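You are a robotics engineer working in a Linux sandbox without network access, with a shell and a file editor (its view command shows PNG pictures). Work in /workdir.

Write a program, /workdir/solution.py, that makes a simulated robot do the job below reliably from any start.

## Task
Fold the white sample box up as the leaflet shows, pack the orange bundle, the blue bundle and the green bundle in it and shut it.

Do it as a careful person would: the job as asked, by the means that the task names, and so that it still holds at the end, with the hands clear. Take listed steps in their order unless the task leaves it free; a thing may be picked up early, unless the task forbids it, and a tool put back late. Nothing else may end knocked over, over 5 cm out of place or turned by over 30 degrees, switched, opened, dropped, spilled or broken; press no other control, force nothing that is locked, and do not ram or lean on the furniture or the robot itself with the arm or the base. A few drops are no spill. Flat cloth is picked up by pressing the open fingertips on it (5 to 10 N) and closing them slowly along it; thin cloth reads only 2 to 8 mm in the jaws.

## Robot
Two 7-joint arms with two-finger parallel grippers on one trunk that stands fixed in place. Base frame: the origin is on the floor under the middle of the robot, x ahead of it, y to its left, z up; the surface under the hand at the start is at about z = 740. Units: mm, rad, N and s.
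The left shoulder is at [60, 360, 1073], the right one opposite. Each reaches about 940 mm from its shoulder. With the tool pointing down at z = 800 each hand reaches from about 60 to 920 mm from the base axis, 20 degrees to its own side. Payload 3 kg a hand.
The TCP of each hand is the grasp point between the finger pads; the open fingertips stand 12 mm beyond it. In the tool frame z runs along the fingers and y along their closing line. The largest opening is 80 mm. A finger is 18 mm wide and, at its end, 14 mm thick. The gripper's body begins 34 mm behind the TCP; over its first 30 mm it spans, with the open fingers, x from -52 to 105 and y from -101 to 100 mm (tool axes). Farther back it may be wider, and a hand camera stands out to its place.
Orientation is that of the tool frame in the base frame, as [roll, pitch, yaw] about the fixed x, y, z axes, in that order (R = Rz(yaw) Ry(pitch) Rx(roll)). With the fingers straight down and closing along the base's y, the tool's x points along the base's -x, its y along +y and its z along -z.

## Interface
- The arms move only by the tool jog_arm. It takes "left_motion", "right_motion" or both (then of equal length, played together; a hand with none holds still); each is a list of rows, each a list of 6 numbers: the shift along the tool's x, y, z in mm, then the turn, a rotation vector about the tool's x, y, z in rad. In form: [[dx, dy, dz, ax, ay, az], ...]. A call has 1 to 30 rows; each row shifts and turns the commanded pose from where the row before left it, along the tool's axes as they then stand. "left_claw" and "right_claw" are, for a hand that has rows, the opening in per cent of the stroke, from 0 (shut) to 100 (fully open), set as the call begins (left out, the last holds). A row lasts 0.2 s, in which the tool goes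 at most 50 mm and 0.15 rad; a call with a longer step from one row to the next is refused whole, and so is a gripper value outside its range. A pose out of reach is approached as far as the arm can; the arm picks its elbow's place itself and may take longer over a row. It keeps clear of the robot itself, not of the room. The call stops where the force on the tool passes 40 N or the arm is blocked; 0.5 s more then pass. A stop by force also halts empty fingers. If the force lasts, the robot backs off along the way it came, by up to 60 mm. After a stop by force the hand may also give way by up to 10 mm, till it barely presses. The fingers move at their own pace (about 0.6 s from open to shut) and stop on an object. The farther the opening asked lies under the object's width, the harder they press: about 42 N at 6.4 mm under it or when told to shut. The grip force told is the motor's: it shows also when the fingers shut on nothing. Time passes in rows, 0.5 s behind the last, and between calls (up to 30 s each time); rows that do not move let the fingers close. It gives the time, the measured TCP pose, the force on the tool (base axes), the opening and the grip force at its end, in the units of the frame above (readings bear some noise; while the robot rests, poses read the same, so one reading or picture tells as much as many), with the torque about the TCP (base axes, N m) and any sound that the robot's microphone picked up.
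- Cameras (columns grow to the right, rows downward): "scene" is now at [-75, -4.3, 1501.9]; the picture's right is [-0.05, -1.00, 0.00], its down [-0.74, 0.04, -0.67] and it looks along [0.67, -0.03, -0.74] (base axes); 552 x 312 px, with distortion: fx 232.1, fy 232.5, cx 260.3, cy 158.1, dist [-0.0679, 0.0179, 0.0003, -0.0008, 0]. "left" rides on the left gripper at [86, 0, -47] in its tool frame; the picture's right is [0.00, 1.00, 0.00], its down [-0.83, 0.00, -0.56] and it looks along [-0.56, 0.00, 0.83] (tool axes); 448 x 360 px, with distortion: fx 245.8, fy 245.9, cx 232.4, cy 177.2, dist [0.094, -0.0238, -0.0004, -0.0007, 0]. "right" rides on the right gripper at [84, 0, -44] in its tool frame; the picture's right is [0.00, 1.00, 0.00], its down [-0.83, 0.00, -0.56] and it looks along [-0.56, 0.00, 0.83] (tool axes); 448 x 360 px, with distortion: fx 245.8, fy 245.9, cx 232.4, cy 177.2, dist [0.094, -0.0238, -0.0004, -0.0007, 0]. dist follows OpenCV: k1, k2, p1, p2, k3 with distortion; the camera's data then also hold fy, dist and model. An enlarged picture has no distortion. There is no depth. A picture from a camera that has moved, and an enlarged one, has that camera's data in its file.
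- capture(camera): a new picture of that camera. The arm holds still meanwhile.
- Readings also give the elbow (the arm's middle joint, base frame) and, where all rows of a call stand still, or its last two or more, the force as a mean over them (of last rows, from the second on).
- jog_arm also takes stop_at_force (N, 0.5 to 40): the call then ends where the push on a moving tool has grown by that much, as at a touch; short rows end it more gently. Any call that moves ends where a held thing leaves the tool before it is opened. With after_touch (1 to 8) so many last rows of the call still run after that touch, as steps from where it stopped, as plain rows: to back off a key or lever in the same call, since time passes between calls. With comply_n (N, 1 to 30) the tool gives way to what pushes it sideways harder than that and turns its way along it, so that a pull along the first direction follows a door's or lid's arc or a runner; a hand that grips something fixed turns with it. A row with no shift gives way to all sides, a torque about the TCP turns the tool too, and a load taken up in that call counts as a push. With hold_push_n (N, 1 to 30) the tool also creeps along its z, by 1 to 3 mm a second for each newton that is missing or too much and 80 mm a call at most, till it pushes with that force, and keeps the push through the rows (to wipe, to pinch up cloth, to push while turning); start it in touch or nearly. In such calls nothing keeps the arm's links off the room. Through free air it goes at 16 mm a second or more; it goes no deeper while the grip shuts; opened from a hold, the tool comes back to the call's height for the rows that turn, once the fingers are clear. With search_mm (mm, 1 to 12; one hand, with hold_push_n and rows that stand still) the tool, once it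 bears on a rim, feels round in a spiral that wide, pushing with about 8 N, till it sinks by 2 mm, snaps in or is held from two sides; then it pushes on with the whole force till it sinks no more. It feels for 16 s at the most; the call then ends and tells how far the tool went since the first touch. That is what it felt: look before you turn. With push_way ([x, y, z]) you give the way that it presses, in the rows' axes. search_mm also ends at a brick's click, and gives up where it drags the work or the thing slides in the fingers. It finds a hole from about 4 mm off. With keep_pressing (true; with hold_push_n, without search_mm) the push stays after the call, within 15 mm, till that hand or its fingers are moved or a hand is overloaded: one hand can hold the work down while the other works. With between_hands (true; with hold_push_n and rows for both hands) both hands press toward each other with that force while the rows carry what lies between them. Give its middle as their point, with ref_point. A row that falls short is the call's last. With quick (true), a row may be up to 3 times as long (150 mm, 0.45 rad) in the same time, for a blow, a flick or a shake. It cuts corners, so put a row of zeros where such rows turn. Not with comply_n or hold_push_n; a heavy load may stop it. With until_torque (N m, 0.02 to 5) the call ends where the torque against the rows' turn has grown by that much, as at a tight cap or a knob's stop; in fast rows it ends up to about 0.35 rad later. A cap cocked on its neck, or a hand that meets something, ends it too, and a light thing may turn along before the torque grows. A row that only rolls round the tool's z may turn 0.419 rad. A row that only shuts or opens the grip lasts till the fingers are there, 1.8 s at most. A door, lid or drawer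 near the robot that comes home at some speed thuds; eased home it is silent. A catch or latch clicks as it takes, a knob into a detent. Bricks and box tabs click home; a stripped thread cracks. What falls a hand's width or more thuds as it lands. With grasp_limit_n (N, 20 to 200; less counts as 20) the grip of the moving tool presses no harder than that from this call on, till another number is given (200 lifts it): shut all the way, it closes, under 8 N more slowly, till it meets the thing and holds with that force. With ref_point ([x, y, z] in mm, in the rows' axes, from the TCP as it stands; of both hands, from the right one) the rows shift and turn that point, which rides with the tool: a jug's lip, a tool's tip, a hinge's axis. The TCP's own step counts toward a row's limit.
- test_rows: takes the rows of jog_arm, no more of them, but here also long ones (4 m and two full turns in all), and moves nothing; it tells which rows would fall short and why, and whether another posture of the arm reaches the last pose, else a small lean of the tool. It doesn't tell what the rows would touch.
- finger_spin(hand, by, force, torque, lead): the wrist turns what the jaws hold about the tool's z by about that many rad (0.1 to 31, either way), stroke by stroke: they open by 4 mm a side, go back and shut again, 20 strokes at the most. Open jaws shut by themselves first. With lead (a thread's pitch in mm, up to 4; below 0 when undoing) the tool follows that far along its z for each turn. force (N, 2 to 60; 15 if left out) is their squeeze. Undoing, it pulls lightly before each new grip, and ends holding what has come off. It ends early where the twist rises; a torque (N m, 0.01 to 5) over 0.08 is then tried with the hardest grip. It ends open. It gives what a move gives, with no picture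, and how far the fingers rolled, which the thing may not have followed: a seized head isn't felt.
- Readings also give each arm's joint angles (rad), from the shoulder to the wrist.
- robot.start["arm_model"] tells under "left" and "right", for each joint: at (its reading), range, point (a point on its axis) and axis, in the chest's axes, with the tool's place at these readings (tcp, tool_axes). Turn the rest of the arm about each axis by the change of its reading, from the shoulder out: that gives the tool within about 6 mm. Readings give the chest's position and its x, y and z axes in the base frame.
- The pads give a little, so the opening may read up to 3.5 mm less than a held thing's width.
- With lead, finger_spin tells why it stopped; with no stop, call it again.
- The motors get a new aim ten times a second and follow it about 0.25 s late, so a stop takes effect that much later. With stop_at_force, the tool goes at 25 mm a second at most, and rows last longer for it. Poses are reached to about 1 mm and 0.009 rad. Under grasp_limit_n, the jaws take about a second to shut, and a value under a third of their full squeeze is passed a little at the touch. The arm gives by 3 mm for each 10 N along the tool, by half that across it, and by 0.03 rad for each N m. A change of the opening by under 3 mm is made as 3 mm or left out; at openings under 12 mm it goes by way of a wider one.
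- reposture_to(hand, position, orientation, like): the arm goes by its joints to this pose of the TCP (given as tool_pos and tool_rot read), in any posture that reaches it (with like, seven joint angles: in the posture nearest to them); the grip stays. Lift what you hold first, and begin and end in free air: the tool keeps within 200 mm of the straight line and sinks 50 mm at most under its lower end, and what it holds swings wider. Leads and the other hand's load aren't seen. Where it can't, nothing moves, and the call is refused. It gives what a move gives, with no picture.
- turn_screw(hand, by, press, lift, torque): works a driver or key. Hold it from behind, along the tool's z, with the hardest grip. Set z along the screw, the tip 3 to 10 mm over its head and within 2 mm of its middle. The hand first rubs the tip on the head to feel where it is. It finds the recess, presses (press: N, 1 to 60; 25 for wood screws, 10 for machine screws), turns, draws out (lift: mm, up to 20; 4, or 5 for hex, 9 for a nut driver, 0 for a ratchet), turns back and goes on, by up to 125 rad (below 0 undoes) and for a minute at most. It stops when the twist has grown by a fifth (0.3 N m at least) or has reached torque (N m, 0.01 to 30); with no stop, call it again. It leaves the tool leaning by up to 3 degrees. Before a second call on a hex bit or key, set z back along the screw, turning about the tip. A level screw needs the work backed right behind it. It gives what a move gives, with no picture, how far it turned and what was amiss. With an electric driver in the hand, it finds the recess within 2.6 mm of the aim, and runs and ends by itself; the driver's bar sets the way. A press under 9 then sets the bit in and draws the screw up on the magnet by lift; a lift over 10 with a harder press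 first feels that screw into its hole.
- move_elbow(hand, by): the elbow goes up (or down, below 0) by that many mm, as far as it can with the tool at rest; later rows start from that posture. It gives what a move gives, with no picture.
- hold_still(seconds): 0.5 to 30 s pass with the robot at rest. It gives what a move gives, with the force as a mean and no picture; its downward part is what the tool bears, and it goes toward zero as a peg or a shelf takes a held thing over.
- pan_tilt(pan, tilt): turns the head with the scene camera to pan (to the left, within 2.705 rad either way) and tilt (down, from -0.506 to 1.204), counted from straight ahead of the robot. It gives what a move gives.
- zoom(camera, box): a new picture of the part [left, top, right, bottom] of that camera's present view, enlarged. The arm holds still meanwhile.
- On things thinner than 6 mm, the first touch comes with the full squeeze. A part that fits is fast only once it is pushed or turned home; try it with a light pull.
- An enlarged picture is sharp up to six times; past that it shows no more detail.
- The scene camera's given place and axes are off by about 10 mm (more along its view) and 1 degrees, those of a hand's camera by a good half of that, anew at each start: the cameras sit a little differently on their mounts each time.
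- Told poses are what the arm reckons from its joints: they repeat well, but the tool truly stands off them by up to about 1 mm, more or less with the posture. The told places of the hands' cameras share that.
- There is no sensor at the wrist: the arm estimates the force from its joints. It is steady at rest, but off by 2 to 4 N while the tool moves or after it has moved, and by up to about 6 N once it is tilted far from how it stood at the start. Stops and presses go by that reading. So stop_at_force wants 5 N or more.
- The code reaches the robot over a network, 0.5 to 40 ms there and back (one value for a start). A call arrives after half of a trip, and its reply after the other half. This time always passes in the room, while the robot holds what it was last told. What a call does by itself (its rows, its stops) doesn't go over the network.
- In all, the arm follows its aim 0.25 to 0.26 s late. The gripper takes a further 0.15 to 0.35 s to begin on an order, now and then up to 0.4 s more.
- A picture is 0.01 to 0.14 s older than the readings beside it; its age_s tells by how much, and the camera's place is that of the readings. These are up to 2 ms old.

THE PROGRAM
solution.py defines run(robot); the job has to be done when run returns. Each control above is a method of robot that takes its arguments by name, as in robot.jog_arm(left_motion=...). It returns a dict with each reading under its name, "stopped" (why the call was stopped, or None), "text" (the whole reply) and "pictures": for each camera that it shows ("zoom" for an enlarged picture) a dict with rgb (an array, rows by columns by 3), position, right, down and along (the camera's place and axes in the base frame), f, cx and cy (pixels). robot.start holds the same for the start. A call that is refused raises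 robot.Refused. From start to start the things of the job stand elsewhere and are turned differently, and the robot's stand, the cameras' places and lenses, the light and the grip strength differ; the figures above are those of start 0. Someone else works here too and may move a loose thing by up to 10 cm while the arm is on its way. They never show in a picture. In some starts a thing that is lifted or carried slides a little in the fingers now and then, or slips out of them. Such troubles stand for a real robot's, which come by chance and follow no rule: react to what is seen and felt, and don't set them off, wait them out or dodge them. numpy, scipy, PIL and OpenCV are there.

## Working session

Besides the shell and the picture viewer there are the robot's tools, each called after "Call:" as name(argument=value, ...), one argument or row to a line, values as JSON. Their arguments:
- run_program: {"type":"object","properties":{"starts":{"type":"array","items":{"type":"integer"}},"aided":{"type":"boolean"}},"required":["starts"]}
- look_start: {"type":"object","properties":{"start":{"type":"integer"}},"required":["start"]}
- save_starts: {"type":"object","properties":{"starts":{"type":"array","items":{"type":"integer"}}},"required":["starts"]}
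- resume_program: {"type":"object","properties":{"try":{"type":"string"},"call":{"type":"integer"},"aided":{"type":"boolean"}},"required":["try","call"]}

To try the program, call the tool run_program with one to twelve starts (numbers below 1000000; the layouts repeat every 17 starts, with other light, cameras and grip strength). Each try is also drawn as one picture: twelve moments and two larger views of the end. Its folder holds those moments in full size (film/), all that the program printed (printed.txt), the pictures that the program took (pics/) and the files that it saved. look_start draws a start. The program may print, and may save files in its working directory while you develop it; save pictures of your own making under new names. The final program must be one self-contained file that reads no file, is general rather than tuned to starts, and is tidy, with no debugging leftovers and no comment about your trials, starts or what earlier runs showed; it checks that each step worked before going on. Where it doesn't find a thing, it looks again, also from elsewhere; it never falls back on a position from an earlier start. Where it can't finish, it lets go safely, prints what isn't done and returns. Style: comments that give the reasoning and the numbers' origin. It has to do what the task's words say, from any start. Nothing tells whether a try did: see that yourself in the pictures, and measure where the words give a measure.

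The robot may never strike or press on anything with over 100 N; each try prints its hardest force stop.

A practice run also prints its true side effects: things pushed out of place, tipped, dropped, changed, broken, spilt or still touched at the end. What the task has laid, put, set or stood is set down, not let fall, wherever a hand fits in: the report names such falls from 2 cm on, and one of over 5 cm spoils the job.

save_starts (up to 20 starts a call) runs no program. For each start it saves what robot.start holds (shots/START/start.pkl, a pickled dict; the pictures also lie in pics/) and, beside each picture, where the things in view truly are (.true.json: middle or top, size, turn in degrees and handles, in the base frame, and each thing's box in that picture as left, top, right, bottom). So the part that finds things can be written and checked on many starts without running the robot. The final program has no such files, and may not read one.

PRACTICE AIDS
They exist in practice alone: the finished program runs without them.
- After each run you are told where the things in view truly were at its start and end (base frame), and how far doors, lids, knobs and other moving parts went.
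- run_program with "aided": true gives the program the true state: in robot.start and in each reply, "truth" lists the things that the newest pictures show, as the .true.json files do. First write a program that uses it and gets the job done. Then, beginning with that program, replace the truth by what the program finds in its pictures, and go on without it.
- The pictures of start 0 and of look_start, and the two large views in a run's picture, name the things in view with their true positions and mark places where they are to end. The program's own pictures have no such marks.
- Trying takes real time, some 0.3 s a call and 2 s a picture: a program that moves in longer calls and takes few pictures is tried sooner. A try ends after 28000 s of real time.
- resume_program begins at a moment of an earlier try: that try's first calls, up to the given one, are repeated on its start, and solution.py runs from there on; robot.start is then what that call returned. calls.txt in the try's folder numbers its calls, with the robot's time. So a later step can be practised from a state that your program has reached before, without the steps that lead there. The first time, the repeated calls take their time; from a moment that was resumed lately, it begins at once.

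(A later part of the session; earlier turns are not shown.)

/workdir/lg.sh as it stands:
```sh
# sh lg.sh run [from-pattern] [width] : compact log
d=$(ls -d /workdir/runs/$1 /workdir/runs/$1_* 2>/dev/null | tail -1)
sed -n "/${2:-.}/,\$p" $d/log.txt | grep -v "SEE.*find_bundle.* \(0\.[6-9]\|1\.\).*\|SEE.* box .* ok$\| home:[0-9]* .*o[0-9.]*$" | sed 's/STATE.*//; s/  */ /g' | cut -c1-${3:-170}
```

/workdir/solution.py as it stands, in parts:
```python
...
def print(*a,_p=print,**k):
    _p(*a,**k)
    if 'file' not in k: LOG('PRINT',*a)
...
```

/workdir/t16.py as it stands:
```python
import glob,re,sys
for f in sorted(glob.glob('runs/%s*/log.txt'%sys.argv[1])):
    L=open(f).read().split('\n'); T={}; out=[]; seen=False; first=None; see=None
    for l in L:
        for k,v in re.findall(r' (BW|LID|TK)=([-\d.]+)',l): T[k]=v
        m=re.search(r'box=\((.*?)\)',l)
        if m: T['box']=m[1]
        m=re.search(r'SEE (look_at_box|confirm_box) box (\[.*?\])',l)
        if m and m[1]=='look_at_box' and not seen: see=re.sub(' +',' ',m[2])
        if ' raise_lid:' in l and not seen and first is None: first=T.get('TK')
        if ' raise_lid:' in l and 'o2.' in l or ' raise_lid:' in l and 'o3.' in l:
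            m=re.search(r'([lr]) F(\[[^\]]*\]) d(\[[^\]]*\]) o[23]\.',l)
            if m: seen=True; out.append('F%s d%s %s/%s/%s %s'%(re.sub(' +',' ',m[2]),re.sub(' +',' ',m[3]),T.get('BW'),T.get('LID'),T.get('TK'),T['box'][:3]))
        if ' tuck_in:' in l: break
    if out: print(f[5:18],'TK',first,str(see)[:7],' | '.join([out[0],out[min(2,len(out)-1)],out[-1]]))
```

```bash
cd /workdir; sed -n 331,700p src/p4.py
```

```text
    def descend(self, hand, pose, **options):
        """Go down to pose with care, and tell how far above it a touch has ended that."""
        self.go(hand, pose, stop_at_force=9, **options)
        return (self.arms.pose(hand)[0] - pose[0])[2]

    def way_in(self, colour, hand):
        """Where along a bundle, as near its middle as may be, the fingers have room to come
        down, and how much.  If something lies alongside all of it, that is beyond an end."""
        pose, options = self.bundles[colour], []
        fingers = GRIP_POINTS - np.sign(GRIP_POINTS) * Y * (BUNDLE[1] - section(self.flips[colour])[0]) / 2
        # A bundle that has come down on the box may have pushed a flap out of its place.
        enough = 1 if pose[3] < 8 else 15
        neighbours = [(0, MAT_DEPTH, *sorted(side * vec(self.mat_half + MAT_MARGIN, 1000))) for side in NAME]
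        # What was felt beside the bundle may be long, so the next try is far from it.
        felt = [along for then, along in self.snags if np.linalg.norm((then - pose)[:2]) < 4]
        for along in (-125, *range(-102, 103, 6), 125):
            points = place(pose, fingers + (along, 0, GRIP_Z))
            tips = points[:, 2].mean() - TABLE
            # A wall meets the finger at its root, which is 9 mm thicker.
            room = min(gap(points, [*self.others(colour, tips), (self.mat, neighbours)]),
                       gap(points, [(self.box, footprint(self.folds, tips))]) - 9)
            options.append((reaches(hand, points.mean(0)), all(abs(along - other) > 90 for other in felt),
                            min(room, enough) - abs(along) / 200, along, room))
        return max(options)[-2:]

    def move_bundle(self, colour, hand, goal):
        """Take a bundle and lay it flat at goal, either end first."""
        def holding(pose, along):
            axes = turn(Z, pose[2]) @ turn(Y, pose[4])
            # Where one side of it lies lower, the tips go down with that side.
            above = grip + TIP - height / 2 - width / 2 * abs(sin(pose[5]))
            return (place(pose, (along, 0, height / 2)) + above * axes[:, 2],
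                    axes @ turn(Z, wrist(hand, start) - start[2]) @ DOWN)

        def lowest_tips(pose):
            """The hand's body, 46 mm above the tips, has to clear the walls."""
            return 12 if gap(place(pose, BODY_POINTS + at * X), [(self.box, [TRAY_PATCH])]) < 5 else 0

        def over(pose, level):
            return holding(lying(pose, pose[2], level), at)

        start, (width, height) = self.bundles[colour], section(self.flips[colour])
        entry, room = self.way_in(colour, hand)
        at = np.clip(entry, -102, 102)
        yaw = start[2] + wrist(hand, goal) - wrist(hand, start)
        # A bundle on its edge is set down 30 mm off, and tipped onto its back from there.
        backward = sin(self.flips[colour]) * turn(Z, yaw)[:, 1]
        goal = lying(goal[:2] - 30 * backward[:2], yaw, goal[3])
        grip = np.clip(lowest_tips(start) - start[3], GRIP_Z, HIGH_GRIP) + (height - BUNDLE[2]) / 2
        swept = np.concatenate([place(pose, BUNDLE_POINTS) for pose in np.linspace(start, goal, 12)])
        carry = HIGH if gap(swept, [(self.box, [RAISED_PATCH])]) == 0 else LOW
        grasp = holding(start, at)
        lifted = shifted(grasp, max(carry - start[3] + 111 * abs(sin(start[4])), 10) * Z)
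        opening = width + 7 + np.clip(room, 0, BUNDLE[1] + 10 - width)
        if not self.come_down(hand, holding(start, entry), opening):
            self.snags.append((start, entry))
            raise Trouble(f"the fingers met something on the way down to the {colour} bundle")
        self.take(colour, hand, grasp, width)
        try:
            self.go(hand, lifted, over(goal, carry), step=40, carrying=True)
            if goal[3]:
                goal = self.aimed_anew(colour, goal)
                self.go(hand, over(goal, carry), carrying=True)
            if self.descend(hand, over(goal, max(goal[3], lowest_tips(goal) - grip)), carrying=True) > 12:
                raise Trouble(f"the {colour} bundle came down on something")
        except Trouble:
            # A bundle that is still in the jaws is laid back where it came from.
            if abs(self.arms.reading(hand, "opening") - width) < 4:
                here = self.arms.aim[hand]
                self.go(hand, shifted(here, (lifted[0] - here[0]) * Z), lifted, carrying=True)
                self.descend(hand, grasp, carrying=True)
            raise
        else:
            if self.on_edge(colour):
                # One pad leads its top well past the tipping point.  The pad rises as the face
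                # does, for its friction would else hold that side down and the bundle would slide.
                self.arms.grip(hand, width + 18)
                top = over(goal, height - 17 - grip)
                self.go(hand, top, shifted(top, 45 * backward + 25 * Z), step=5)
        finally:
            self.arms.grip(hand, width + 9, grasp_limit_n=200)
            self.arms.back_off(hand, 100 * Z)

    def come_down(self, hand, pose, opening):
        """Bring the open jaws down to pose, and tell whether they have met nothing on the way."""
        self.arms.fly({hand: [shifted(pose, 90 * Z), shifted(pose, 30 * Z)]}, {hand: opening})
        return self.descend(hand, pose) < 3

    def take(self, colour, hand, grasp, width):
        """Go on to grasp, which pushes aside what lies too close, and grip."""
        self.go(hand, grasp, step=5)
        if abs(self.arms.grip(hand, 0, grasp_limit_n=25) - width) > 4:
            raise Trouble(f"the {colour} bundle is not between the jaws")

    def aimed_anew(self, colour, goal):
        """A bundle may have been shifted before the jaws shut, or have slid in them since.  With
        it held over goal, tell where the grip has to go instead."""
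        self.confirm_box()
        held = self.bundle_near(colour, lying(goal, goal[2], HIGH), 100)
        if held is None:
            raise Trouble(f"the {colour} bundle is not to be seen in the hand")
        along = heading(goal[2])
        return lying(goal[:2] - along * ((held - goal)[:2] @ along), *goal[2:4])

    # ------------------------------------------------------------ sliding the box

    @property
    def working_x(self):
        """At x = 526 the arms reach the tuck.  The front crease has to stay on the table and
        the front flaps' last 30 mm beyond its edge."""
        table_edge = self.mat[0] - MAT_MARGIN
        return np.clip(526, table_edge + 82, table_edge + 145)

    def in_place(self, half_width):
        """Whether the box is near enough to a working pose, and within half_width of the middle."""
        return np.abs(wrap(self.box - (self.working_x, 0, 0)) / (15, half_width, 8)).max() < 1

    def working_pose(self, patches):
        """Where to put the box, and what it claims on the way: square to the table, with the front
        flaps over its edge so that a finger gets under them, and with the bundles off the patches
        if that can be."""
        points = np.array([place(pose, BUNDLE_POINTS) for pose in self.bundles.values()])
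        options = []
        # The flaps stay on the mat, and the far hand has to reach the lid.
        leeway = self.mat_half - 200
        for y in np.arange(max(self.mat[1] - leeway, -120), min(self.mat[1] + leeway, 120), 5):
            goal = vec(self.working_x, y, 0)
            claims = [(pose, footprint(self.folds)) for pose in slide_path(self.box, goal)] + [(goal, patches)]
            gaps = gap(points, claims)
            merit = np.minimum(gaps, 15).sum() - 100 * np.sum(gaps < 2) - 0.02 * abs(abs(y) - 50)
            options.append((merit, goal, claims))
        for _, goal, claims in sorted(options, key=lambda option: -option[0]):
            with contextlib.suppress(Trouble):
                self.ways_out(claims)
                return goal, claims
        raise Trouble("there is no room to slide the box into place")

    def slide(self, side, goal):
        """Pinch a raised side, which also stands it upright, and take the box to goal."""
        angle = wrap(goal[2] - self.box[2])
        # For a long turn the near hand has to reach both sides, and its wrist turns further
        # one way than the other.
        hand = side if abs(angle) < 45 else self.near_hand
        axes = DOWN if hand * angle > -60 else turn(Z, 180) @ DOWN
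        top = side * (FLOOR_V + WALL * cos(self.folds["side", side]) / 2)
        self.arms.fly({hand: [self.at(0, top, 110, axes), self.at(0, top, 70, axes)]}, {hand: 36})
        self.confirm_box()
        self.go(hand, self.at(0, top, 25, axes), self.at(0, side * FLOOR_V, 25, axes))
        self.arms.grip(hand, PINCH)
        self.go(hand, *(self.at(0, side * FLOOR_V, 25, axes, box=pose) for pose in slide_path(self.box, goal)), step=15)
        self.box, self.folds["side", side] = goal, 90
        self.arms.grip(hand, 24)
        self.arms.back_off(hand, 85 * Z)

    def arrange(self, side, patches):
        """Make room for the box and take it by this side to a working pose."""
        self.look_at_bundles()
        goal, claims = self.working_pose(patches)
        self.clear(claims)
        self.bring(side, goal)

    def make_ready(self, patches, unsure=()):
        """Clear patches of the box's frame, and take the box back if it has been moved far."""
        self.clear([(self.box, patches)])
        self.look_at_box(unsure)
        if not self.in_place(135) and not self.packed:
            self.arrange(self.near_hand, WING_ROOM + patches)

    def bring(self, side, goal):
        def done():
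            self.look_at_box()
            return np.abs(wrap(self.box - goal) / [8, 8, 4]).max() < 1

        self.attempt(lambda: self.slide(side, goal), done, "slide the box into place")

    # ------------------------------------------------------------ folding

    def lift_flap(self, side, u, crease, edge, holder, top):
        """Fold a side or a wing over to the angle top with the back of the shut fingers."""
        hand, flip = side * self.facing, turn(Z, 90 - 90 * self.facing)
        holder_axes, length = flip @ across(-hand), edge - crease

        def finger(out, z):
            return self.at(u, side * (crease + out), z, flip @ DOWN, vec(0, -hand * FINGER, TIP))

        def on_face(angle, radius=length - 12):
            return finger(*(radius * heading(angle) + HALF * heading(angle - 90) + (0, HALF)))

        self.arms.fly({-hand: [self.at(*holder, z, holder_axes) for z in (90, 25)],
                       hand: [finger(length + 6, z) for z in (90, 25)]}, {-hand: 70, hand: 0})
        self.hold_down(-hand, *holder, holder_axes, 30)
        self.confirm_box()
        # 5 mm too far gives 10 N on the edge, three times what the crease asks.  Tips that
        # slide sideways on the mat judder, so they stay above it.
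        self.lift_edge(hand, finger, length, 5, 1)
        arc = [on_face(angle) for angle in np.linspace(90, top, 7)]
        self.go(hand, *arc, step=10)
        self.arms.wait(HOLD_SECONDS)
        self.go(hand, *arc[::-1], finger(22, length - 8), finger(22, 90), step=12)
        self.arms.back_off(-hand, 85 * Z)

    def fold_side(self, side):
        name, ears = ("side", side), [("ear", side, end) for end in (1, -1)]

        def action():
            self.clear([(self.box, [finger_patch(side, 0, SIDE_V)])])
            self.look_at_box()
            # With the arm's give, 159 degrees come to 155, of which the crease keeps 91.
            self.lift_flap(side, 0, FLOOR_V, SIDE_V, (0, -side * 80), 159)

        def done():
            # On the way over, the ears meet the card and stay bent outward.
            self.folds.update({name: 90, **dict.fromkeys(ears, -30)})
            self.look_at_box([name, *ears])
            self.measure(([name], np.arange(0, 101, 2)), (ears, (0, -30)))
            self.folds.update(dict.fromkeys(ears, -30 if self.folds[name] > 80 else 0))
            return self.folds[name] > 84

        self.attempt(action, done, "fold a side up")

    def fold_sides(self):
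        points = np.concatenate([place(pose, BUNDLE_POINTS) for pose in self.bundles.values()])
        first = max(NAME, key=lambda side: gap(points, [(self.box, [finger_patch(side, 0, SIDE_V)])]))
        self.fold_side(first)
        self.arrange(first, [TRAY_ROOM, finger_patch(-first, 0, SIDE_V)])
        self.fold_side(-first)

    def on_ear(self, side, end, angle, above=0, point=TIP * Z):
        """The pose that has a point of the tool on an ear, with the jaws closing across it."""
        up, inside = vec(0, side * cos(89), sin(89)), vec(0, -side * sin(89), cos(89))
        way = end * cos(angle) * X + sin(angle) * inside
        spot = vec(end * EAR_U, side * FLOOR_V, HALF) + (28 + above) * up + 44 * way
        return self.at(*spot, np.column_stack([-way, np.cross(up, way), -up]), point)

    def turn_ears(self, side, ends):
        """Fold ears in with the jaws as a loose fork.

        The fork twists an ear about its crease; a plain push would tip the side over instead.
        """
        def fork(end, angle, above=0):
            return self.on_ear(side, end, angle, above)

        holder = (178, -side * 60)
        self.arms.fly({-side: [self.at(*holder, 90, across(-side))], side: [self.at(0, side * 150, 110, across(side))]},
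                      {-side: 56, side: 40})
        self.hold_down(-side, *holder, across(-side), 20)
        self.confirm_box()
        for end in ends:
            # The wrist turns no further out than this; the open fork still takes the ear in.
            start = max(self.folds["ear", side, end], -25)
            self.go(side, fork(end, start, 55), fork(end, start), jaws=40)
            self.arms.grip(side, 6)
            # With the fork's play, 152 degrees come to 147, of which the crease keeps 86.
            self.go(side, *(fork(end, angle) for angle in (*np.arange(start + 7.5, 152, 7.5), 152)))
            self.arms.wait(5)
            self.go(side, *(fork(end, angle) for angle in np.linspace(152, 85, 10)[1:]))
            self.arms.grip(side, 24)
            self.go(side, fork(end, 85, 55))
            self.folds["ear", side, end] = 85
        self.arms.back_off(-side, 90 * Z)

    def fold_ears(self):
        def ends_out(side):
            return [end for end in (-1, 1) if self.folds["ear", side, end] < 76]

        def done(side):
            ears = [("ear", side, end) for end in (-1, 1)]
            self.look_at_box([("side", side), *ears])
            self.measure(([("side", side)], np.arange(78, 95, 2)), (ears, np.arange(77, 94, 4)))
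            for ear in ears:
                self.measure(([ear], np.arange(-50, 120, 2)))
            return not ends_out(side)

        for side in NAME:
            self.attempt(lambda: self.turn_ears(side, ends_out(side)), lambda: done(side), "fold the ears in")
        # The sides have sagged outward by now, which lifts the ears into the inner wall's way.
        self.bring(1, self.box)
        self.arrange(-1, WING_ROOM)

    def curl_front(self, hand):
        """Raise the front wall and curl its flap over the ears, which leaves it between the jaws."""
        def back(u, z, up=0, opening=40):
            return self.at(u, 70 * hand, z, across(hand, 45), on_finger(hand, opening / 2 + FINGER, up))

        def under(angle, bend, opening=0):
            """The far finger's back under the flap's end, with its upper creases bent by bend."""
            way = heading(180 - angle - bend)
            end = (vec(-FLOOR_U, HALF) + 52.9 * heading(180 - angle) + 7 * heading(180 - angle - bend / 2)
                   + 53.4 * way + HALF * heading(270 - angle - bend))
            return back(*end, 12, opening) if angle + bend < 45 else back(*(end - 12 * way), 0, opening)

        # First break the lowest crease alone: it bears the most while the flap is long.
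        # The robot's own stand leaves no more room than this behind the flap.
        before = shifted(under(-4, 0), -19 * turn(Z, self.box[2])[:, 0])
        holder_way = [self.at(66, -v * hand, z, across(-hand)) for v, z in ((200, 150), (25, 90), (25, 25))]
        own_way = [self.at(-30, 120 * hand, 130, across(hand)), shifted(before, 110 * Z), shifted(before, 60 * Z)]
        self.arms.fly({-hand: holder_way, hand: own_way}, {-hand: 80, hand: 0})
        self.hold_down(-hand, 66, -25 * hand, across(-hand), 25)
        self.confirm_box()
        self.go(hand, before)
        rise = ((-4, 0), (3, 3), (10, 7), (20, 9), (32, 9), (45, 9), (60, 9), (75, 9))
        self.go(hand, *(under(*state) for state in rise), step=8)
        self.go(hand, under(60, 6), under(45, 3), under(28, 0), under(28, 0, 40), step=12)
        self.arms.grip(hand, 40)
        # The holder makes way; the far finger then curls the flap over while the near one
        # comes to rest against the wall.
        self.arms.back_off(-hand, 25 * Z)
        self.hold_down(-hand, 115, -25 * hand, across(-hand), 20)
        curl = ((-138, 64), (-108, 89), (-70, 97), (-52, 96), (-39, 91), (-25, 78))
        if self.folds.get("wall top"):
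            # A flap that is curled already won't draw the wall up, so the near finger has to.
            curl = ((-138, 70), curl[-1])
        self.go(hand, *(back(u, z) for u, z in curl), step=8)
        self.folds.update({"front wall": 50, "wall top": 55, "inner wall": 60})

    def lock_front(self, hand):
        """Roll the inner wall down inside and press its tabs home."""
        def pad(u, z, lean, opening, up=0):
            """The near finger's pad on the outside of the front wall."""
            return self.at(u, 70 * hand, z + up, across(hand, lean), on_finger(hand, -opening / 2, up))

        def rolled(z, lean, opening):
            return pad(-63.2, z, lean, opening, 15.5)

        try:
            self.go(hand, *(pad(-65, z, lean, 40) for z, lean in ((38, 35), (32, 30), (26, 30), (20, 30))), step=4)
            self.go(hand, pad(-63.4, 18, 15, 34), jaws=34, step=3, swing=3.5)
            self.go(hand, pad(-63.4, 17, 0, 30), rolled(18, -12, 30), jaws=30, step=3, swing=3.5)
            # From here on the box has to be free to follow the pinch; a holder would judder on it.
            self.arms.back_off(-hand, 90 * Z)
            # The jaws shut by 8 mm at a time and the hand follows, so that the near pad stays put.
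            # Rocking the pinch back lifts the tabs over the floor, till the walls lie together.
            for lean in (-12, -12, -8, -4, 0, -6, 0, -6, 0, -6, 0):
                opening = self.arms.reading(hand, "opening")
                self.go(hand, rolled(16, lean, max(opening - 4, 9)), jaws=opening - 8 if opening > 20 else 0,
                        step=1.5, swing=2, still=3)
                if lean == 0 and self.arms.reading(hand, "opening") < 11:
                    break
            # Rocking it forward drags them down into their slots.
            for lean in (-8, -16, -24):
                self.go(hand, rolled(16, lean, self.arms.reading(hand, "opening")), step=1, swing=2, still=1)
        finally:
            self.arms.grip(hand, 36)
            self.arms.aim[hand] = self.arms.pose(hand)
            self.go(hand, rolled(20, 0, 30))
            # An inner wall that isn't locked is a spring, and would wedge the box between the fingers.
            self.arms.grip(hand, 80)
        self.arms.back_off(hand, 80 * Z)

    def fold_front(self):
        flaps = {"front wall": 90, "wall top": 82, "inner wall": 98, ("ear", 1, -1): 90, ("ear", -1, -1): 90}

        def action():
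            self.make_ready([TRAY_PATCH], unsure)
            unsure.extend(flaps)
            # Leaning back this far, the near hand's wrist would come too close to its shoulder.
            hand = -self.near_hand
            self.curl_front(hand)
            self.lock_front(hand)

        def done():
            # Each of the two tabs clicks as it goes home.
            locked = self.arms.heard.count("click") >= 2
            if locked:
                self.folds.update(flaps)
                unsure.clear()
            self.look_at_box(unsure)
            return locked
```

```bash
cd /workdir; sed -n 701,1000p src/p4.py
```

```text
        self.arms.heard, unsure = "", []
        self.attempt(action, done, "lock the front wall")

    def wing_stands(self, side):
        """A wing has to lean in a little to pass inside the side when the lid comes down."""
        name = ("wing", side)
        self.folds[name] = 95
        self.look_at_box([name])
        self.measure(([name], np.arange(0, 112, 1.5)))
        return self.folds[name] > 90

    def fold_wing(self, side):
        def action():
            self.make_ready([finger_patch(side, WING_U, WING_V)])
            # Of 165 degrees the crease keeps 96.
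            self.lift_flap(side, WING_U, LID_V, WING_V, (170, -side * 70), 165)

        self.attempt(action, lambda: self.wing_stands(side), "fold a wing of the lid")

    def lift_tuck(self):
        """Fold the tuck like a wing, but only so far that it springs back to about 50 degrees:
        that spring against the inner wall is all that keeps the lid shut."""
        hand, length = self.near_hand, END_U - TUCK_U

        def finger(out, z):
            # The far finger's pad does the work, which keeps the hand's body off what stands
            # behind the mat.  The lean lifts the near finger over the lid.
            return self.at(TUCK_U + out, 58 * hand, z, across(hand, -3), on_finger(hand, 40))

        def on_face(angle):
            return finger(*(35 * heading(angle) + HALF * heading(angle - 90) + (0, HALF)))

        # Tilted away, the holder can stand nearly in line with the push, so the box doesn't turn.
        holder, tilted = (118, -12 * hand), across(-hand, 0, 18)
        self.arms.fly({-hand: [self.at(*holder, z, tilted) for z in (100, 25)],
                       hand: [finger(length + 6, z) for z in (80, 25)]}, {-hand: 80, hand: 80})
        self.hold_down(-hand, *holder, tilted, 30, 5)
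        self.confirm_box()
        # This crease is twice as long as a side's; 10 mm too far gives 19 N on its edge.  A
        # push toward the robot bends the arm upward, so the tip has to start on the mat.
        self.lift_edge(hand, finger, length, 10, -0.6)
        self.go(hand, on_face(85), on_face(96), step=10)
        self.arms.wait(1)
        self.go(hand, on_face(80), finger(45, 25), finger(45, 80), step=10)
        self.arms.back_off(-hand, 85 * Z)

    def fold_lid_flaps(self):
        for side in NAME:
            self.fold_wing(side)

        def action():
            self.make_ready([(TUCK_U, END_U + 40, -100, 100)], ["tuck"])
            self.lift_tuck()

        def done():
            self.folds["tuck"] = 50
            self.look_at_box(["tuck"])
            # Round 50 degrees the tuck's edge moves along the line of sight, so the picture
            # only tells that from a tuck that has slipped off early.
            self.measure((["tuck"], [*range(0, 25, 3), 50]))
            return self.folds["tuck"] == 50

        self.attempt(action, done, "fold the tuck")

    # ------------------------------------------------------------ packing

    def pack_one(self, colour, level):
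        def stack(way=90):
            return lying(place(self.box, (STACK_U, 0, 0)), self.box[2] + way, level)

        def action():
            set_down.append(False)
            self.look_at_bundles()
            if self.on_edge(colour):
                self.clear([])
            self.look_at_box()
            self.move_bundle(colour, side_of(self.bundles[colour][:2] - self.box[:2]), stack())
            set_down[-1] = True

        def done():
            # Even if it has fallen into place, a bundle is taken up once more and set down.
            if set_down == [False]:
                return False
            self.look_at_box()
            for way in (90, -90):
                pose = self.bundle_near(colour, stack(way))
                # The tuck has to pass before the stack, and the wings beside it with 5 mm to spare.
                if pose is not None and np.all(np.abs(wrap(pose - stack(way)))[:3] < (9, 4.5, 4)):
                    self.bundles[colour] = pose
                    return True
            return False

        set_down = []
        self.attempt(action, done, f"pack the {colour} bundle", tries=5)
        self.packed.append(colour)

    def pack(self):
        for index, colour in enumerate(COLOURS):
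            self.pack_one(colour, 2 * HALF + index * BUNDLE[2])

    # ------------------------------------------------------------ shutting

    def push_ear(self, side):
        """Push a back ear in with the shut fingers, as far as the stack behind it allows."""
        def behind(angle, above=6):
            return self.on_ear(side, 1, angle, above, vec(0, -side * (FINGER + HALF), TIP))

        start = max(self.folds["ear", side, 1] - 20, -25)
        self.arms.fly({side: [behind(start, 80), behind(start, 30)]}, {side: 0})
        if self.descend(side, behind(start)) > 3:
            raise Trouble("the fingers came down on the ear")
        self.go(side, *(behind(angle) for angle in np.linspace(start, 122, 12)))
        self.arms.wait(HOLD_SECONDS)
        self.go(side, *(behind(angle) for angle in (110, 95, 80, 70)), behind(70, 80))

    def mend_flaps(self):
        """A bundle may have bent a wing or a back ear outward.  The lid would jam on either."""
        for side in NAME:
            if not self.wing_stands(side):
                self.fold_wing(side)
            for _ in range(2):
                self.measure(([("ear", side, 1)], np.arange(-20, 96, 2)))
                if self.folds["ear", side, 1] > 80:
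                    break
                self.push_ear(side)
                self.arms.home()
                self.look_at_box([("ear", side, 1)])

    def beside_box(self, hand):
        """Where a hand is clear of the lid's swing and of the other arm."""
        return self.at(40, hand * 270, 200, across(hand))

    def raise_lid(self, hand):
        """Pinch the tuck and lead the lid up and over with it, until it slopes by 55 degrees."""
        wall_now, lid_now = self.folds["back wall"], self.folds["lid"]

        def pinch(wall, lid, tuck, radius):
            # The wrist can lean the hand back to just short of level.
            tuck = min(tuck, 177 - wall - lid)
            u, z = on_tuck(wall, lid, tuck, radius)
            return self.at(u, hand * 88, z, across(hand, wall + lid + tuck - 90))

        # The back wall's crease has to give first, so the other two are kept within their
        # springy range (18 degrees) until the wall stands.
        course = [(3, 3, 85), (7, 7, 78), (12, 10, 72), (18, 12, 66), (26, 12, 60), (34, 12, 55), (42, 12, 50),
                  (50, 12, 48), (58, 12, 46), (66, 12, 45), (74, 12, 44), (81, 13, 43), (87, 15, 42), (87, 22, 40),
                  (87, 30, 35), (87, 38, 35), (87, 46, 35), (87, 55, 35)]
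        # That range begins where the lid now rests; a slack lid would pull the box off the
        # table.  Past 50 degrees on a leaning wall, the wings would come down on the ears.
        course = [(wall, max(lid, lid_now, min(lid + lid_now, 50)), tuck) for wall, lid, tuck in course
                  if wall > wall_now]
        # Once the lid is 22 degrees past upright, the pinching hand is about to meet the holder.
        held = [state for state in course if state[0] + state[1] <= 112]
        start, depth = (wall_now, lid_now, min(90, course[0][2] + 5)), 17
        # The holder stands on the front wall's top, leaning away from the coming lid.
        leaning = turn(Y, -25) @ DOWN
        self.arms.fly({-hand: [self.at(-59, -hand * 88, z, leaning) for z in (120, 80)],
                       hand: [pinch(*start, radius) for radius in (90, 60)]}, {-hand: 32, hand: 80})
        self.hold_down(-hand, -59, -hand * 88, leaning, 20, WALL_TOP)
        self.confirm_box()
        self.go(hand, pinch(*start, depth))
        # The tuck's edge clings to the pad that stands it up, and pushes the hand back.  So
        # the jaws pause before they squeeze, and what is left of that is allowed for.
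        before, axes = self.arms.pose(hand)
        self.arms.grip(hand, 10)
        if self.arms.grip(hand, 0) < HALF:
            raise Trouble("the tuck is not between the jaws")
        depth += (before - self.arms.pose(hand)[0]) @ axes[:, 2]
        self.go(hand, *(pinch(*state, depth) for state in held), step=12, carrying=True)
        self.arms.back_off(-hand, 30 * Z)
        self.arms.fly({-hand: [self.at(-80, -hand * 200, 130, leaning), self.beside_box(-hand)]}, {-hand: 62})
        # A wall that jams tips the box up, and leading the lid on would then push it off the
        # table.  The pinching arm hides half of the tray.
        self.folds.update(zip(LID_PANELS, held[-1]))
        if fit_box(self.zoom_on_box(), self.folds, self.box, unsure=LID_PANELS)[1] < 0.2:
            raise Trouble("the box did not stay flat on the table")
        self.go(hand, *(pinch(*state, depth) for state in course[len(held):]), step=8, carrying=True)
        self.folds.update({"back wall": 87, "lid": 55})

    def tuck_in(self, hand):
        """The other hand lowers the lid while this one bends the tuck in behind the front wall."""
        lid_now = self.folds["lid"]

        def straddle(lid, back=0, up=0, aside=20):
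            """One finger behind the back wall, which would lean out, and one on the lid."""
            behind, way = vec(64, 41), heading(lid + 90)
            crease = vec(FLOOR_U, HALF + WALL) + HALF * heading(lid) - behind
            span = crease + (np.sqrt((crease @ way) ** 2 - crease @ crease + 62 ** 2) - crease @ way) * way
            u, z = behind + span / 2 + (back, up)
            return self.at(u, -hand * aside, z, across(-hand, -np.degrees(np.arctan2(span[1], -span[0])), 15))

        def push(lid, tuck, out=0):
            u, z = on_tuck(90, lid, tuck, 29, HALF + out)
            return self.at(u, hand * 25, z, across(hand, 10, 15), on_finger(hand, 12.5, 1))

        # The far finger comes down well behind the wall, in case that leans, and then stands it up.
        way_on = [straddle(lid_now, 14, 60, 200), straddle(lid_now, 14, 50), straddle(lid_now, 14, 18)]
        self.arms.fly({-hand: way_on}, {-hand: 62})
        self.go(-hand, straddle(lid_now, 12, 2), straddle(lid_now), step=5)
        self.arms.grip(hand, 36)
        self.arms.back_off(hand, -70 * self.arms.aim[hand][1][:, 2])
        way_round = [self.at(-130, hand * 60, 160, across(hand, 40)), push(lid_now, 30, 25), push(lid_now, 30, 8)]
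        self.arms.fly({hand: way_round}, {hand: 0})
        # At 96 degrees the tuck's edge just grazes the wall as it comes down.  The arms' give
        # takes 10 from the aim, so 114 leaves it 6 mm of room.
        self.go(hand, *(push(lid_now, tuck) for tuck in np.linspace(38, 103, 10)), step=5)
        for lid, tuck in ((60, 114), (64, 114), (67, 110), (70, 101)):
            self.arms.move({hand: [push(max(lid, lid_now), tuck)], -hand: [straddle(max(lid, lid_now))]}, step=5)
        self.go(-hand, straddle(76), step=3, swing=3)
        # The lid's own spring holds the hand 4 mm back, a tuck that stands on the wall twice that.
        if self.arms.lag(-hand)[2] > 7:
            raise Trouble("the tuck has come down on the front wall")
        self.go(hand, *(self.at(-85, hand * 25, z, across(hand, 10, 15)) for z in (80, 115)), step=10)
        self.go(-hand, straddle(84), step=3, swing=3)
        self.arms.wait(3)
        self.arms.fly({-hand: [straddle(84, 12, 60), self.beside_box(-hand)]})

    def press_lid(self, hand):
        """Press the lid's front down flush and let its crease settle."""
        def over(z):
            return self.at(-30, hand * 25, z, across(hand, 10, 15))

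        self.arms.fly({hand: [over(115), over(85)]}, {hand: 0})
        # Tilted and leaning, the fingers' corner is some 5 mm lower than their middle.
        self.go(hand, over(72), over(WALL_TOP + 3.5), step=3)
        self.arms.wait(HOLD_SECONDS)
        self.go(hand, over(70), step=5)
        self.arms.back_off(hand, 60 * Z)

    def close_lid(self):
        """Take the lid on from wherever it stands."""
        hand = self.near_hand
        if self.folds["back wall"] < 10:
            self.mend_flaps()
        if self.folds["back wall"] < 75 or self.folds["lid"] < 50:
            self.raise_lid(hand)
        if self.folds["lid"] < 76:
            self.tuck_in(hand)
        self.press_lid(hand)

    def centre_box(self):
        """Take the box by its front wall to where both arms have room for the lid."""
        hand = self.near_hand
        goal = vec(self.working_x, 40 * hand, 0)

        def on_wall(z, box=None):
            return self.at(-57, 0, z, across(hand), box=box)

        self.arms.fly({hand: [on_wall(120), on_wall(75)]}, {hand: 22})
        self.confirm_box()
        if self.go(hand, on_wall(40), stop_at_force=9):
            raise Trouble("the fingers did not pass round the front wall")
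        self.arms.grip(hand, 0, grasp_limit_n=20)
        self.go(hand, on_wall(40, goal), step=12)
        self.box = goal
        self.arms.grip(hand, 22, grasp_limit_n=200)
        self.arms.back_off(hand, 70 * Z)

    def shut(self):
        def centred():
            self.look_at_box()
            return self.in_place(65)

        def done():
            self.folds.update({"back wall": 87.5, "lid": 92, "tuck": 88})
            self.look_at_box(LID_PANELS)
            view = self.zoom_on_box(["floor"])
            self.folds, clearness = fit_folds(view, self.box, self.folds, (["lid"], range(70, 96)))
            # A lid that is nearly down shows its printed frame plainly; else it has sprung open.
            if clearness < 0.5:
                wings = [("wing", side) for side in NAME]
                clearness = self.measure((["back wall", "lid"], LID_STATES), (["tuck"], (48, 56)), (wings, [96]))
            if clearness < 0.25:
                raise Trouble("the lid is not to be seen")
            # Level is 180 degrees, and the picture tells it to within 2.
            return self.folds["back wall"] + self.folds["lid"] > 175

        if not centred():
            self.attempt(self.centre_box, centred, "slide the box to the middle")
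        self.folds.update({"back wall": 0, "lid": 0})
        self.attempt(self.close_lid, done, "shut the lid")


def run(robot):
    job = Job(robot)
    steps = [("find the box and the bundles", job.survey), ("fold the sides up", job.fold_sides),
             ("fold the ears in", job.fold_ears), ("fold and lock the front wall", job.fold_front),
             ("fold the lid's wings and tuck", job.fold_lid_flaps), ("pack the bundles", job.pack),
             ("shut the lid", job.shut)]
    for index, (_, step) in enumerate(steps):
        try:
            step()
        except Trouble as trouble:
            job.arms.let_go()
            with contextlib.suppress(Trouble):
                job.arms.home()
            print(f"Stopped: {trouble}. Not done: {'; '.join(what for what, _ in steps[index:])}.")
            return
    print("The box is folded, packed and shut.")
```

```bash
cd /workdir; sh lg.sh 083_start1029 "STAGE pack" 220 | sed -n 1,120p; python3 t16.py 083 2>&1 | tail -15; awk 'length>120{print FILENAME": "FNR}' src/p[1-4].py
```

```text
STAGE pack call 317 
 way_in ('orange', 1) (0, np.float64(24.998464324640423))
#324 t532 come_down:1223 l F[ 0 -2 2] d[-0. -1.1 -0.8] o60.7
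#325 t534 descend:1140 l F[ 0 -1 2] d[-0.5 -0.6 -1.3] o60.7
#326 t534 take:1228 l F[ 0 -1 2] d[-0.5 -0.7 -1.1] o60.7
#327 t537 take:1229 l F[ 0 -1 2] d[-0.5 -0.7 -1.1] o43.6 or=(609,221,748,6,0)
#328 t540 move_bundle:1197 l F[ 0 -2 0] d[ 0.3 -0.5 -0.5] o43.6 or=(528,-13,821,-90,0)
#330 t540 zoom:865 zoom or=(527,-13,820,-90,0)
#331 t541 move_bundle:1200 l F[ 0 -2 0] d[ 0. -0.4 0.2] o43.6 or=(528,-11,821,-90,0)
#332 t544 descend:1140 l F[-1 -2 0] d[-0.2 -0.1 -0.4] o43.6 or=(527,-11,756,-90,0)
#333 t546 move_bundle:1218 l F[ 0 -2 1] d[-0.2 -0.1 -0.4] o53.6 or=(527,-11,751,-90,0)
#334 t548 move_bundle:1219 l F[ 0 -1 0] d[ 0.3 -0.6 0. ] o53.6
 way_in ('blue', -1) (0, np.float64(16.320105922663743))
#345 t556 come_down:1223 r F[0 2 1] d[-0.1 0. -0.5] o61.0
#346 t558 descend:1140 r F[0 3 2] d[-0.6 -0.1 -0.6] o61.0
#347 t559 take:1228 r F[0 3 1] d[-0.6 -0.2 -0.5] o61.0
#348 t561 take:1229 r F[1 3 1] d[-0.6 -0.2 -0.5] o43.6 bl=(687,-255,748,8,0)
#349 t564 move_bundle:1197 r F[-1 0 0] d[ 0.5 -0.1 -0.1] o43.6 bl=(527,-9,820,90,0)
#351 t564 zoom:865 zoom bl=(527,-9,820,89,0)
#352 t565 move_bundle:1200 r F[ 0 1 -1] d[0.4 0. 0.3] o43.6 bl=(527,-11,820,90,0)
#353 t568 descend:1140 r F[1 2 0] d[-0.2 0.1 -0.2] o43.6 bl=(526,-11,767,90,0)
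#354 t570 move_bundle:1218 r F[1 2 0] d[-0.2 0.1 -0.1] o53.6
#355 t571 move_bundle:1219 r F[ 2 3 -2] d[-0.1 0.1 0.2] o53.6
 way_in ('green', 1) (0, np.float64(16.641227050767952))
#363 t578 come_down:1223 l F[ 1 -1 2] d[ 0.7 -0.2 -0.2] o60.6 gr=(634,263,748,-2,0)
#364 t580 descend:1140 l F[-3 -1 10] d[ 1.2 -0.9 11.3] o60.6 gr=(629,257,748,-2,0) STOP stopped in row 1 (left hand): the force on the tool changed by as much as was asked; the commanded pose now lies on the row's line, 
PRINT While trying to pack the green bundle: the fingers met something on the way down to the green bundle
#365 t582 let_go:747 l F[ 0 -2 2] d[-0.8 1.1 0. ] o76.6
#366 t584 let_go:748 l F[ 1 -1 1] d[-0.2 -1.2 -0.3] o76.6
#367 t585 let_go:749 l F[0 0 2] d[-0.1 1.4 -0.1] o76.6
 way_in ('green', 1) (0, np.float64(69.3718087549301))
#373 t592 come_down:1223 l F[3 0 1] d[ 0.3 -1. -0.1] o60.6
#374 t594 descend:1140 l F[ 2 -2 2] d[ 0.3 -1.3 -0.1] o60.6
#375 t594 take:1228 l F[ 2 -2 2] d[ 0.4 -1.1 0. ] o60.6
#376 t596 take:1229 l F[ 2 -2 2] d[ 0.4 -1.1 0.1] o43.6 gr=(629,255,748,-2,0)
#377 t600 move_bundle:1197 l F[ 0 -1 1] d[ 1.2 -1.5 -0.1] o43.6 gr=(529,-13,820,-90,0)
#379 t600 zoom:865 zoom gr=(528,-13,819,-90,0)
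#380 t601 move_bundle:1200 l F[ 0 -1 1] d[ 1.3 -1.3 -0.6] o43.6 gr=(529,-11,819,-90,0)
#381 t603 descend:1140 l F[1 0 2] d[ 0.7 -1.2 0. ] o43.6 gr=(528,-10,783,-90,0)
#382 t604 move_bundle:1218 l F[1 0 3] d[ 0.9 -1.3 0. ] o53.6 gr=(528,-11,783,-90,0)
#383 t606 move_bundle:1219 l F[0 0 0] d[ 0.2 0.1 -0.4] o53.6
STAGE shut call 388 
 SEE measure:968 fit_folds LW 99.0(97.7) 0.76
 SEE measure:968 fit_folds LW 99.0(97.7) 0.76
 SEE measure:968 fit_folds LB 84.0(84.4) 0.65
 SEE measure:968 fit_folds LB 84.0(84.4) 0.64
 SEE measure:968 fit_folds RW 96.0(96.3) 0.80
 SEE measure:968 fit_folds RW 96.0(96.3) 0.80
 SEE measure:968 fit_folds RB 86.0(85.5) 0.68
 SEE measure:968 fit_folds RB 86.0(85.5) 0.69
#396 t616 raise_lid:1663 l F[0 1 1] d[-0.6 0.6 -1.3] o31.6 r F[-2 1 2] d[-0.9 0.8 1.4] o79.6
#397 t618 hold_down:1065 l F[1 1 6] d[-0.1 1.1 1.6] o31.3
#398 t619 hold_down:1067 l F[-1 4 19] d[0.1 1.1 1.3] o31.3
#400 t620 raise_lid:1667 l F[-2 5 22] d[0.2 1.1 1.2] o31.3 r F[1 0 3] d[-0.2 0.4 1.1] o79.6
#401 t623 raise_lid:1671 l F[-1 5 21] d[0.3 1. 1.5] o31.3 r F[4 2 1] d[ 1.4 -1.5 1.9] o10.7 box=(524,-11,0,0) TK=81.6 FW=90.0
#402 t624 raise_lid:1672 l F[-1 5 21] d[0.3 1. 1.5] o31.3 r F[ 1 -1 3] d[ 0.2 -1.2 2.2] o2.9 box=(525,-11,0,0) TK=89.4
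#403 t631 raise_lid:1675 l F[-1 4 21] d[0.3 0.9 1.5] o31.3 r F[1 2 8] d[-0.5 -0.5 1.7] o2.9 or=(528,-11,751,-90,0) bl=(527,-11,767,90,0) gr=(529,-11,783,-90,0) LS=89.9 TK=44.5 LID=11.4 LB=89.4 BW=85.9
#404 t632 raise_lid:1675 l F[-1 4 21] d[0.3 0.9 1.5] o31.3 r F[ 3 -1 10] d[-0.8 -0.2 2. ] o2.9 TK=42.6 LID=17.2 LB=90.0
#405 t633 raise_lid:1676 l F[0 1 1] d[-0.2 0.1 -6.7] o31.6 r F[ 2 0 10] d[-0.8 -0.2 2. ] o2.9 FW=89.5
#406 t637 raise_lid:1677 l F[ 2 -2 1] d[0.6 0.4 0.9] o61.6 r F[ 2 1 10] d[-0.8 -0.2 2. ] o2.9 or=(527,-11,751,-90,0) RB=89.9 BW=90.4
 FLAT 0.55 [0.2 0.3 0.1]
#408 t640 raise_lid:1683 r F[1 0 6] d[-1.3 -0.5 0.8] o2.9 or=(528,-11,751,-90,0) TK=36.5 LID=52.3 BW=89.0
#409 t643 tuck_in:1704 l F[ 0 -2 5] d[-0.2 -1. 0.6] o61.6 or=(528,-10,751,-90,0) gr=(529,-10,783,-90,0) LID=53.9 BW=87.8 TK=35.9 LB=89.5
#410 t645 tuck_in:1705 l F[ 6 -3 6] d[3.2 1.7 2.7] o60.9 box=(524,-10,1,0) or=(527,-9,751,-89,0) bl=(526,-10,767,91,0) gr=(528,-9,783,-89,0) LID=51.6 BW=90.5 LB=90.0 TK=35.3
#411 t647 tuck_in:1706 r F[2 1 4] d[-0. -0.4 -0.2] o35.8 box=(522,-10,1,0) or=(525,-10,751,-89,0) bl=(524,-10,767,91,0) gr=(526,-10,783,-89,0) LID=53.4 TK=38.8
#412 t648 tuck_in:1707 r F[2 1 1] d[ 0.9 -0.9 -0.2] o35.8
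#413 t651 tuck_in:1709 r F[3 0 1] d[-0.8 0.2 0.8] o0.0
#414 t654 tuck_in:1712 r F[-3 1 4] d[-1.7 0.9 1. ] o0.0 TK=89.8 LID=63.6 BW=83.7 LB=89.2 RB=89.3
#415 t655 tuck_in:1714 l F[ 4 -4 5] d[1.6 0.5 1.7] o61.8 r F[-4 -2 3] d[-1.3 0.8 1.1] o0.0 box=(523,-10,2,0) or=(525,-10,751,-88,0) bl=(525,-10,767,92,0) gr=(527,-10,783,-88,0) TK=101.5 LID=67.0 BW=84.4
#416 t656 tuck_in:1714 l F[ 2 -1 5] d[1.5 0.7 1. ] o61.7 r F[-3 -2 4] d[-1.6 0.8 0.3] o0.0 or=(526,-10,751,-88,0) LID=70.6 BW=85.0
#417 t657 tuck_in:1714 l F[ 3 -2 3] d[1.2 0.7 1.5] o61.8 r F[-2 0 4] d[-0.6 0.7 0.5] o0.0 gr=(527,-9,783,-88,0) TK=99.6 LID=72.8 BW=85.5 LW=97.2
#418 t658 tuck_in:1714 l F[ 3 -3 5] d[1.1 0.2 1.3] o61.5 r F[ 0 0 -2] d[-0.3 0.4 1. ] o0.0 gr=(527,-10,783,-88,0) TK=95.0 LID=75.1
#419 t659 tuck_in:1715 l F[ 1 -2 7] d[0.8 0.2 1.7] o61.7 or=(525,-10,751,-88,0) gr=(527,-9,783,-88,0) LID=79.3 BW=86.8
#420 t661 tuck_in:1719 l F[ 1 -3 7] d[0.8 0.2 1.7] o61.5 r F[ 1 0 -1] d[-0.9 0.7 0.2] o0.0
#421 t662 tuck_in:1720 l F[ 0 -3 3] d[0.1 0.1 1. ] o61.6 LID=88.0 BW=87.3 TK=90.9
#422 t666 tuck_in:1721 hold_still
#423 t668 tuck_in:1722 l F[ 2 -1 1] d[ 0.1 -0.4 1.3] o61.6
#424 t670 press_lid:1729 r F[2 1 3] d[-0.8 1. 0.1] o0.0
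#425 t672 press_lid:1731 r F[0 0 4] d[-0.3 0.7 0.8] o0.0 TK=88.7 LID=90.8 RW=95.5
#426 t680 press_lid:1732 hold_still
#427 t681 press_lid:1733 r F[2 0 1] d[-0.1 0.7 0.4] o0.0
#428 t682 press_lid:1734 r F[2 2 0] d[-0.7 -0.1 0.2] o0.0
 SEE shut:1787 fit_folds LID 91.0(90.8) 0.91
PRINT The box is folded, packed and shut.
083_start1020 TK 46.3 [526.9  F[ 2 -4 3] d[-0.7 -1.6 -0.1] -0.1/0.3/89.2 527 | F[ 4 -4 0] d[ 0. -0.7 0.3] 87.6/16.8/41.5 527 | F[4 2 4] d[-0.5 0.5 1. ] 85.1/56.0/36.3 523
083_start1021 TK 47.1 [525.7  F[5 0 0] d[ 0.7 -1.3 1.2] -0.1/-0.0/90.0 527 | F[0 0 8] d[-0.3 -0.6 0.6] 87.3/17.2/41.7 526 | F[-3 4 9] d[-0.9 0.8 0.6] 87.6/53.9/36.1 525
083_start1023 TK 45.5 [527.8  F[ 0 -3 3] d[-0.3 -1.2 2.6] 0.4/0.3/89.0 527 | F[ 2 -2 3] d[ 0.2 -1. 2.2] 85.9/15.2/44.1 527 | F[ 0 -4 2] d[-0.8 -0.8 1.5] 86.0/54.5/37.1 527
083_start1024 TK 48.1 [528.8  F[1 0 3] d[-0.1 -0.4 1.3] -0.1/-0.0/89.7 529 | F[2 0 3] d[0.3 0.1 1.2] 86.8/16.4/43.1 529 | F[ 1 -1 2] d[-0.4 0.4 0.6] 87.9/53.4/36.6 529
083_start1025 TK 46.3 [528.1  F[3 0 1] d[-0.5 0.6 1.6] -0.1/1.0/88.9 527 | F[2 1 2] d[-0.2 0.8 0.5] 87.3/16.8/42.4 527 | F[ 0 -3 6] d[-1.4 0.5 -0.1] 87.5/54.0/36.4 527
083_start1026 TK 46.2 [526.1  F[1 0 4] d[ 0.3 -0.1 1.8] -0.1/-0.0/89.2 526 | F[-1 -2 11] d[0.6 0.3 1.5] 86.2/15.9/43.5 526 | F[-4 0 7] d[-0.3 -0.1 1. ] 86.7/54.3/36.9 526
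083_start1027 TK 48.7 [523. - F[ 3 -1 2] d[ 1.8 -0.3 2.4] -0.1/1.8/88.7 524 | F[2 0 0] d[ 1.6 -0.5 0.7] -0.1/16.9/41.8 525 | F[-3 1 4] d[-0. 0.3 0.3] 85.3/56.5/36.0 520
083_start1028 TK 46.7 [528.1  F[-2 -2 1] d[0.4 0.9 1.5] -0.1/0.0/88.9 528 | F[-2 1 6] d[-0. 0.8 1.7] 85.6/15.8/44.0 528 | F[-1 -5 4] d[-0. 0.4 1. ] 86.8/54.3/36.9 528
083_start1029 TK 46.5 [524.4  F[ 1 -1 3] d[ 0.2 -1.2 2.2] -0.0/-0.0/89.4 525 | F[ 3 -1 10] d[-0.8 -0.2 2. ] 85.9/17.2/42.6 525 | F[1 0 6] d[-1.3 -0.5 0.8] 89.0/52.3/36.5 525
083_start1030 TK 45.2 [526.8  F[-1 -2 2] d[-0.3 0.9 -1.1] -0.1/1.6/87.4 526 | F[4 3 0] d[ 1.2 0.6 -1. ] 88.0/17.6/40.2 526 | F[1 1 4] d[-0.1 -0.1 -0.2] 85.8/56.1/35.6 521
```

```bash
cd /workdir; cat src/p[1-4].py > solution.py; cp solution.py final.py; rm -rf src_084; cp -r src src_084; python3 -c "import ast,sys; ast.parse(open('solution.py').read()); print('ok')"; grep -n "truth\|pickle\|open(" solution.py; wc -l solution.py
```

```text
ok
1805 solution.py
```

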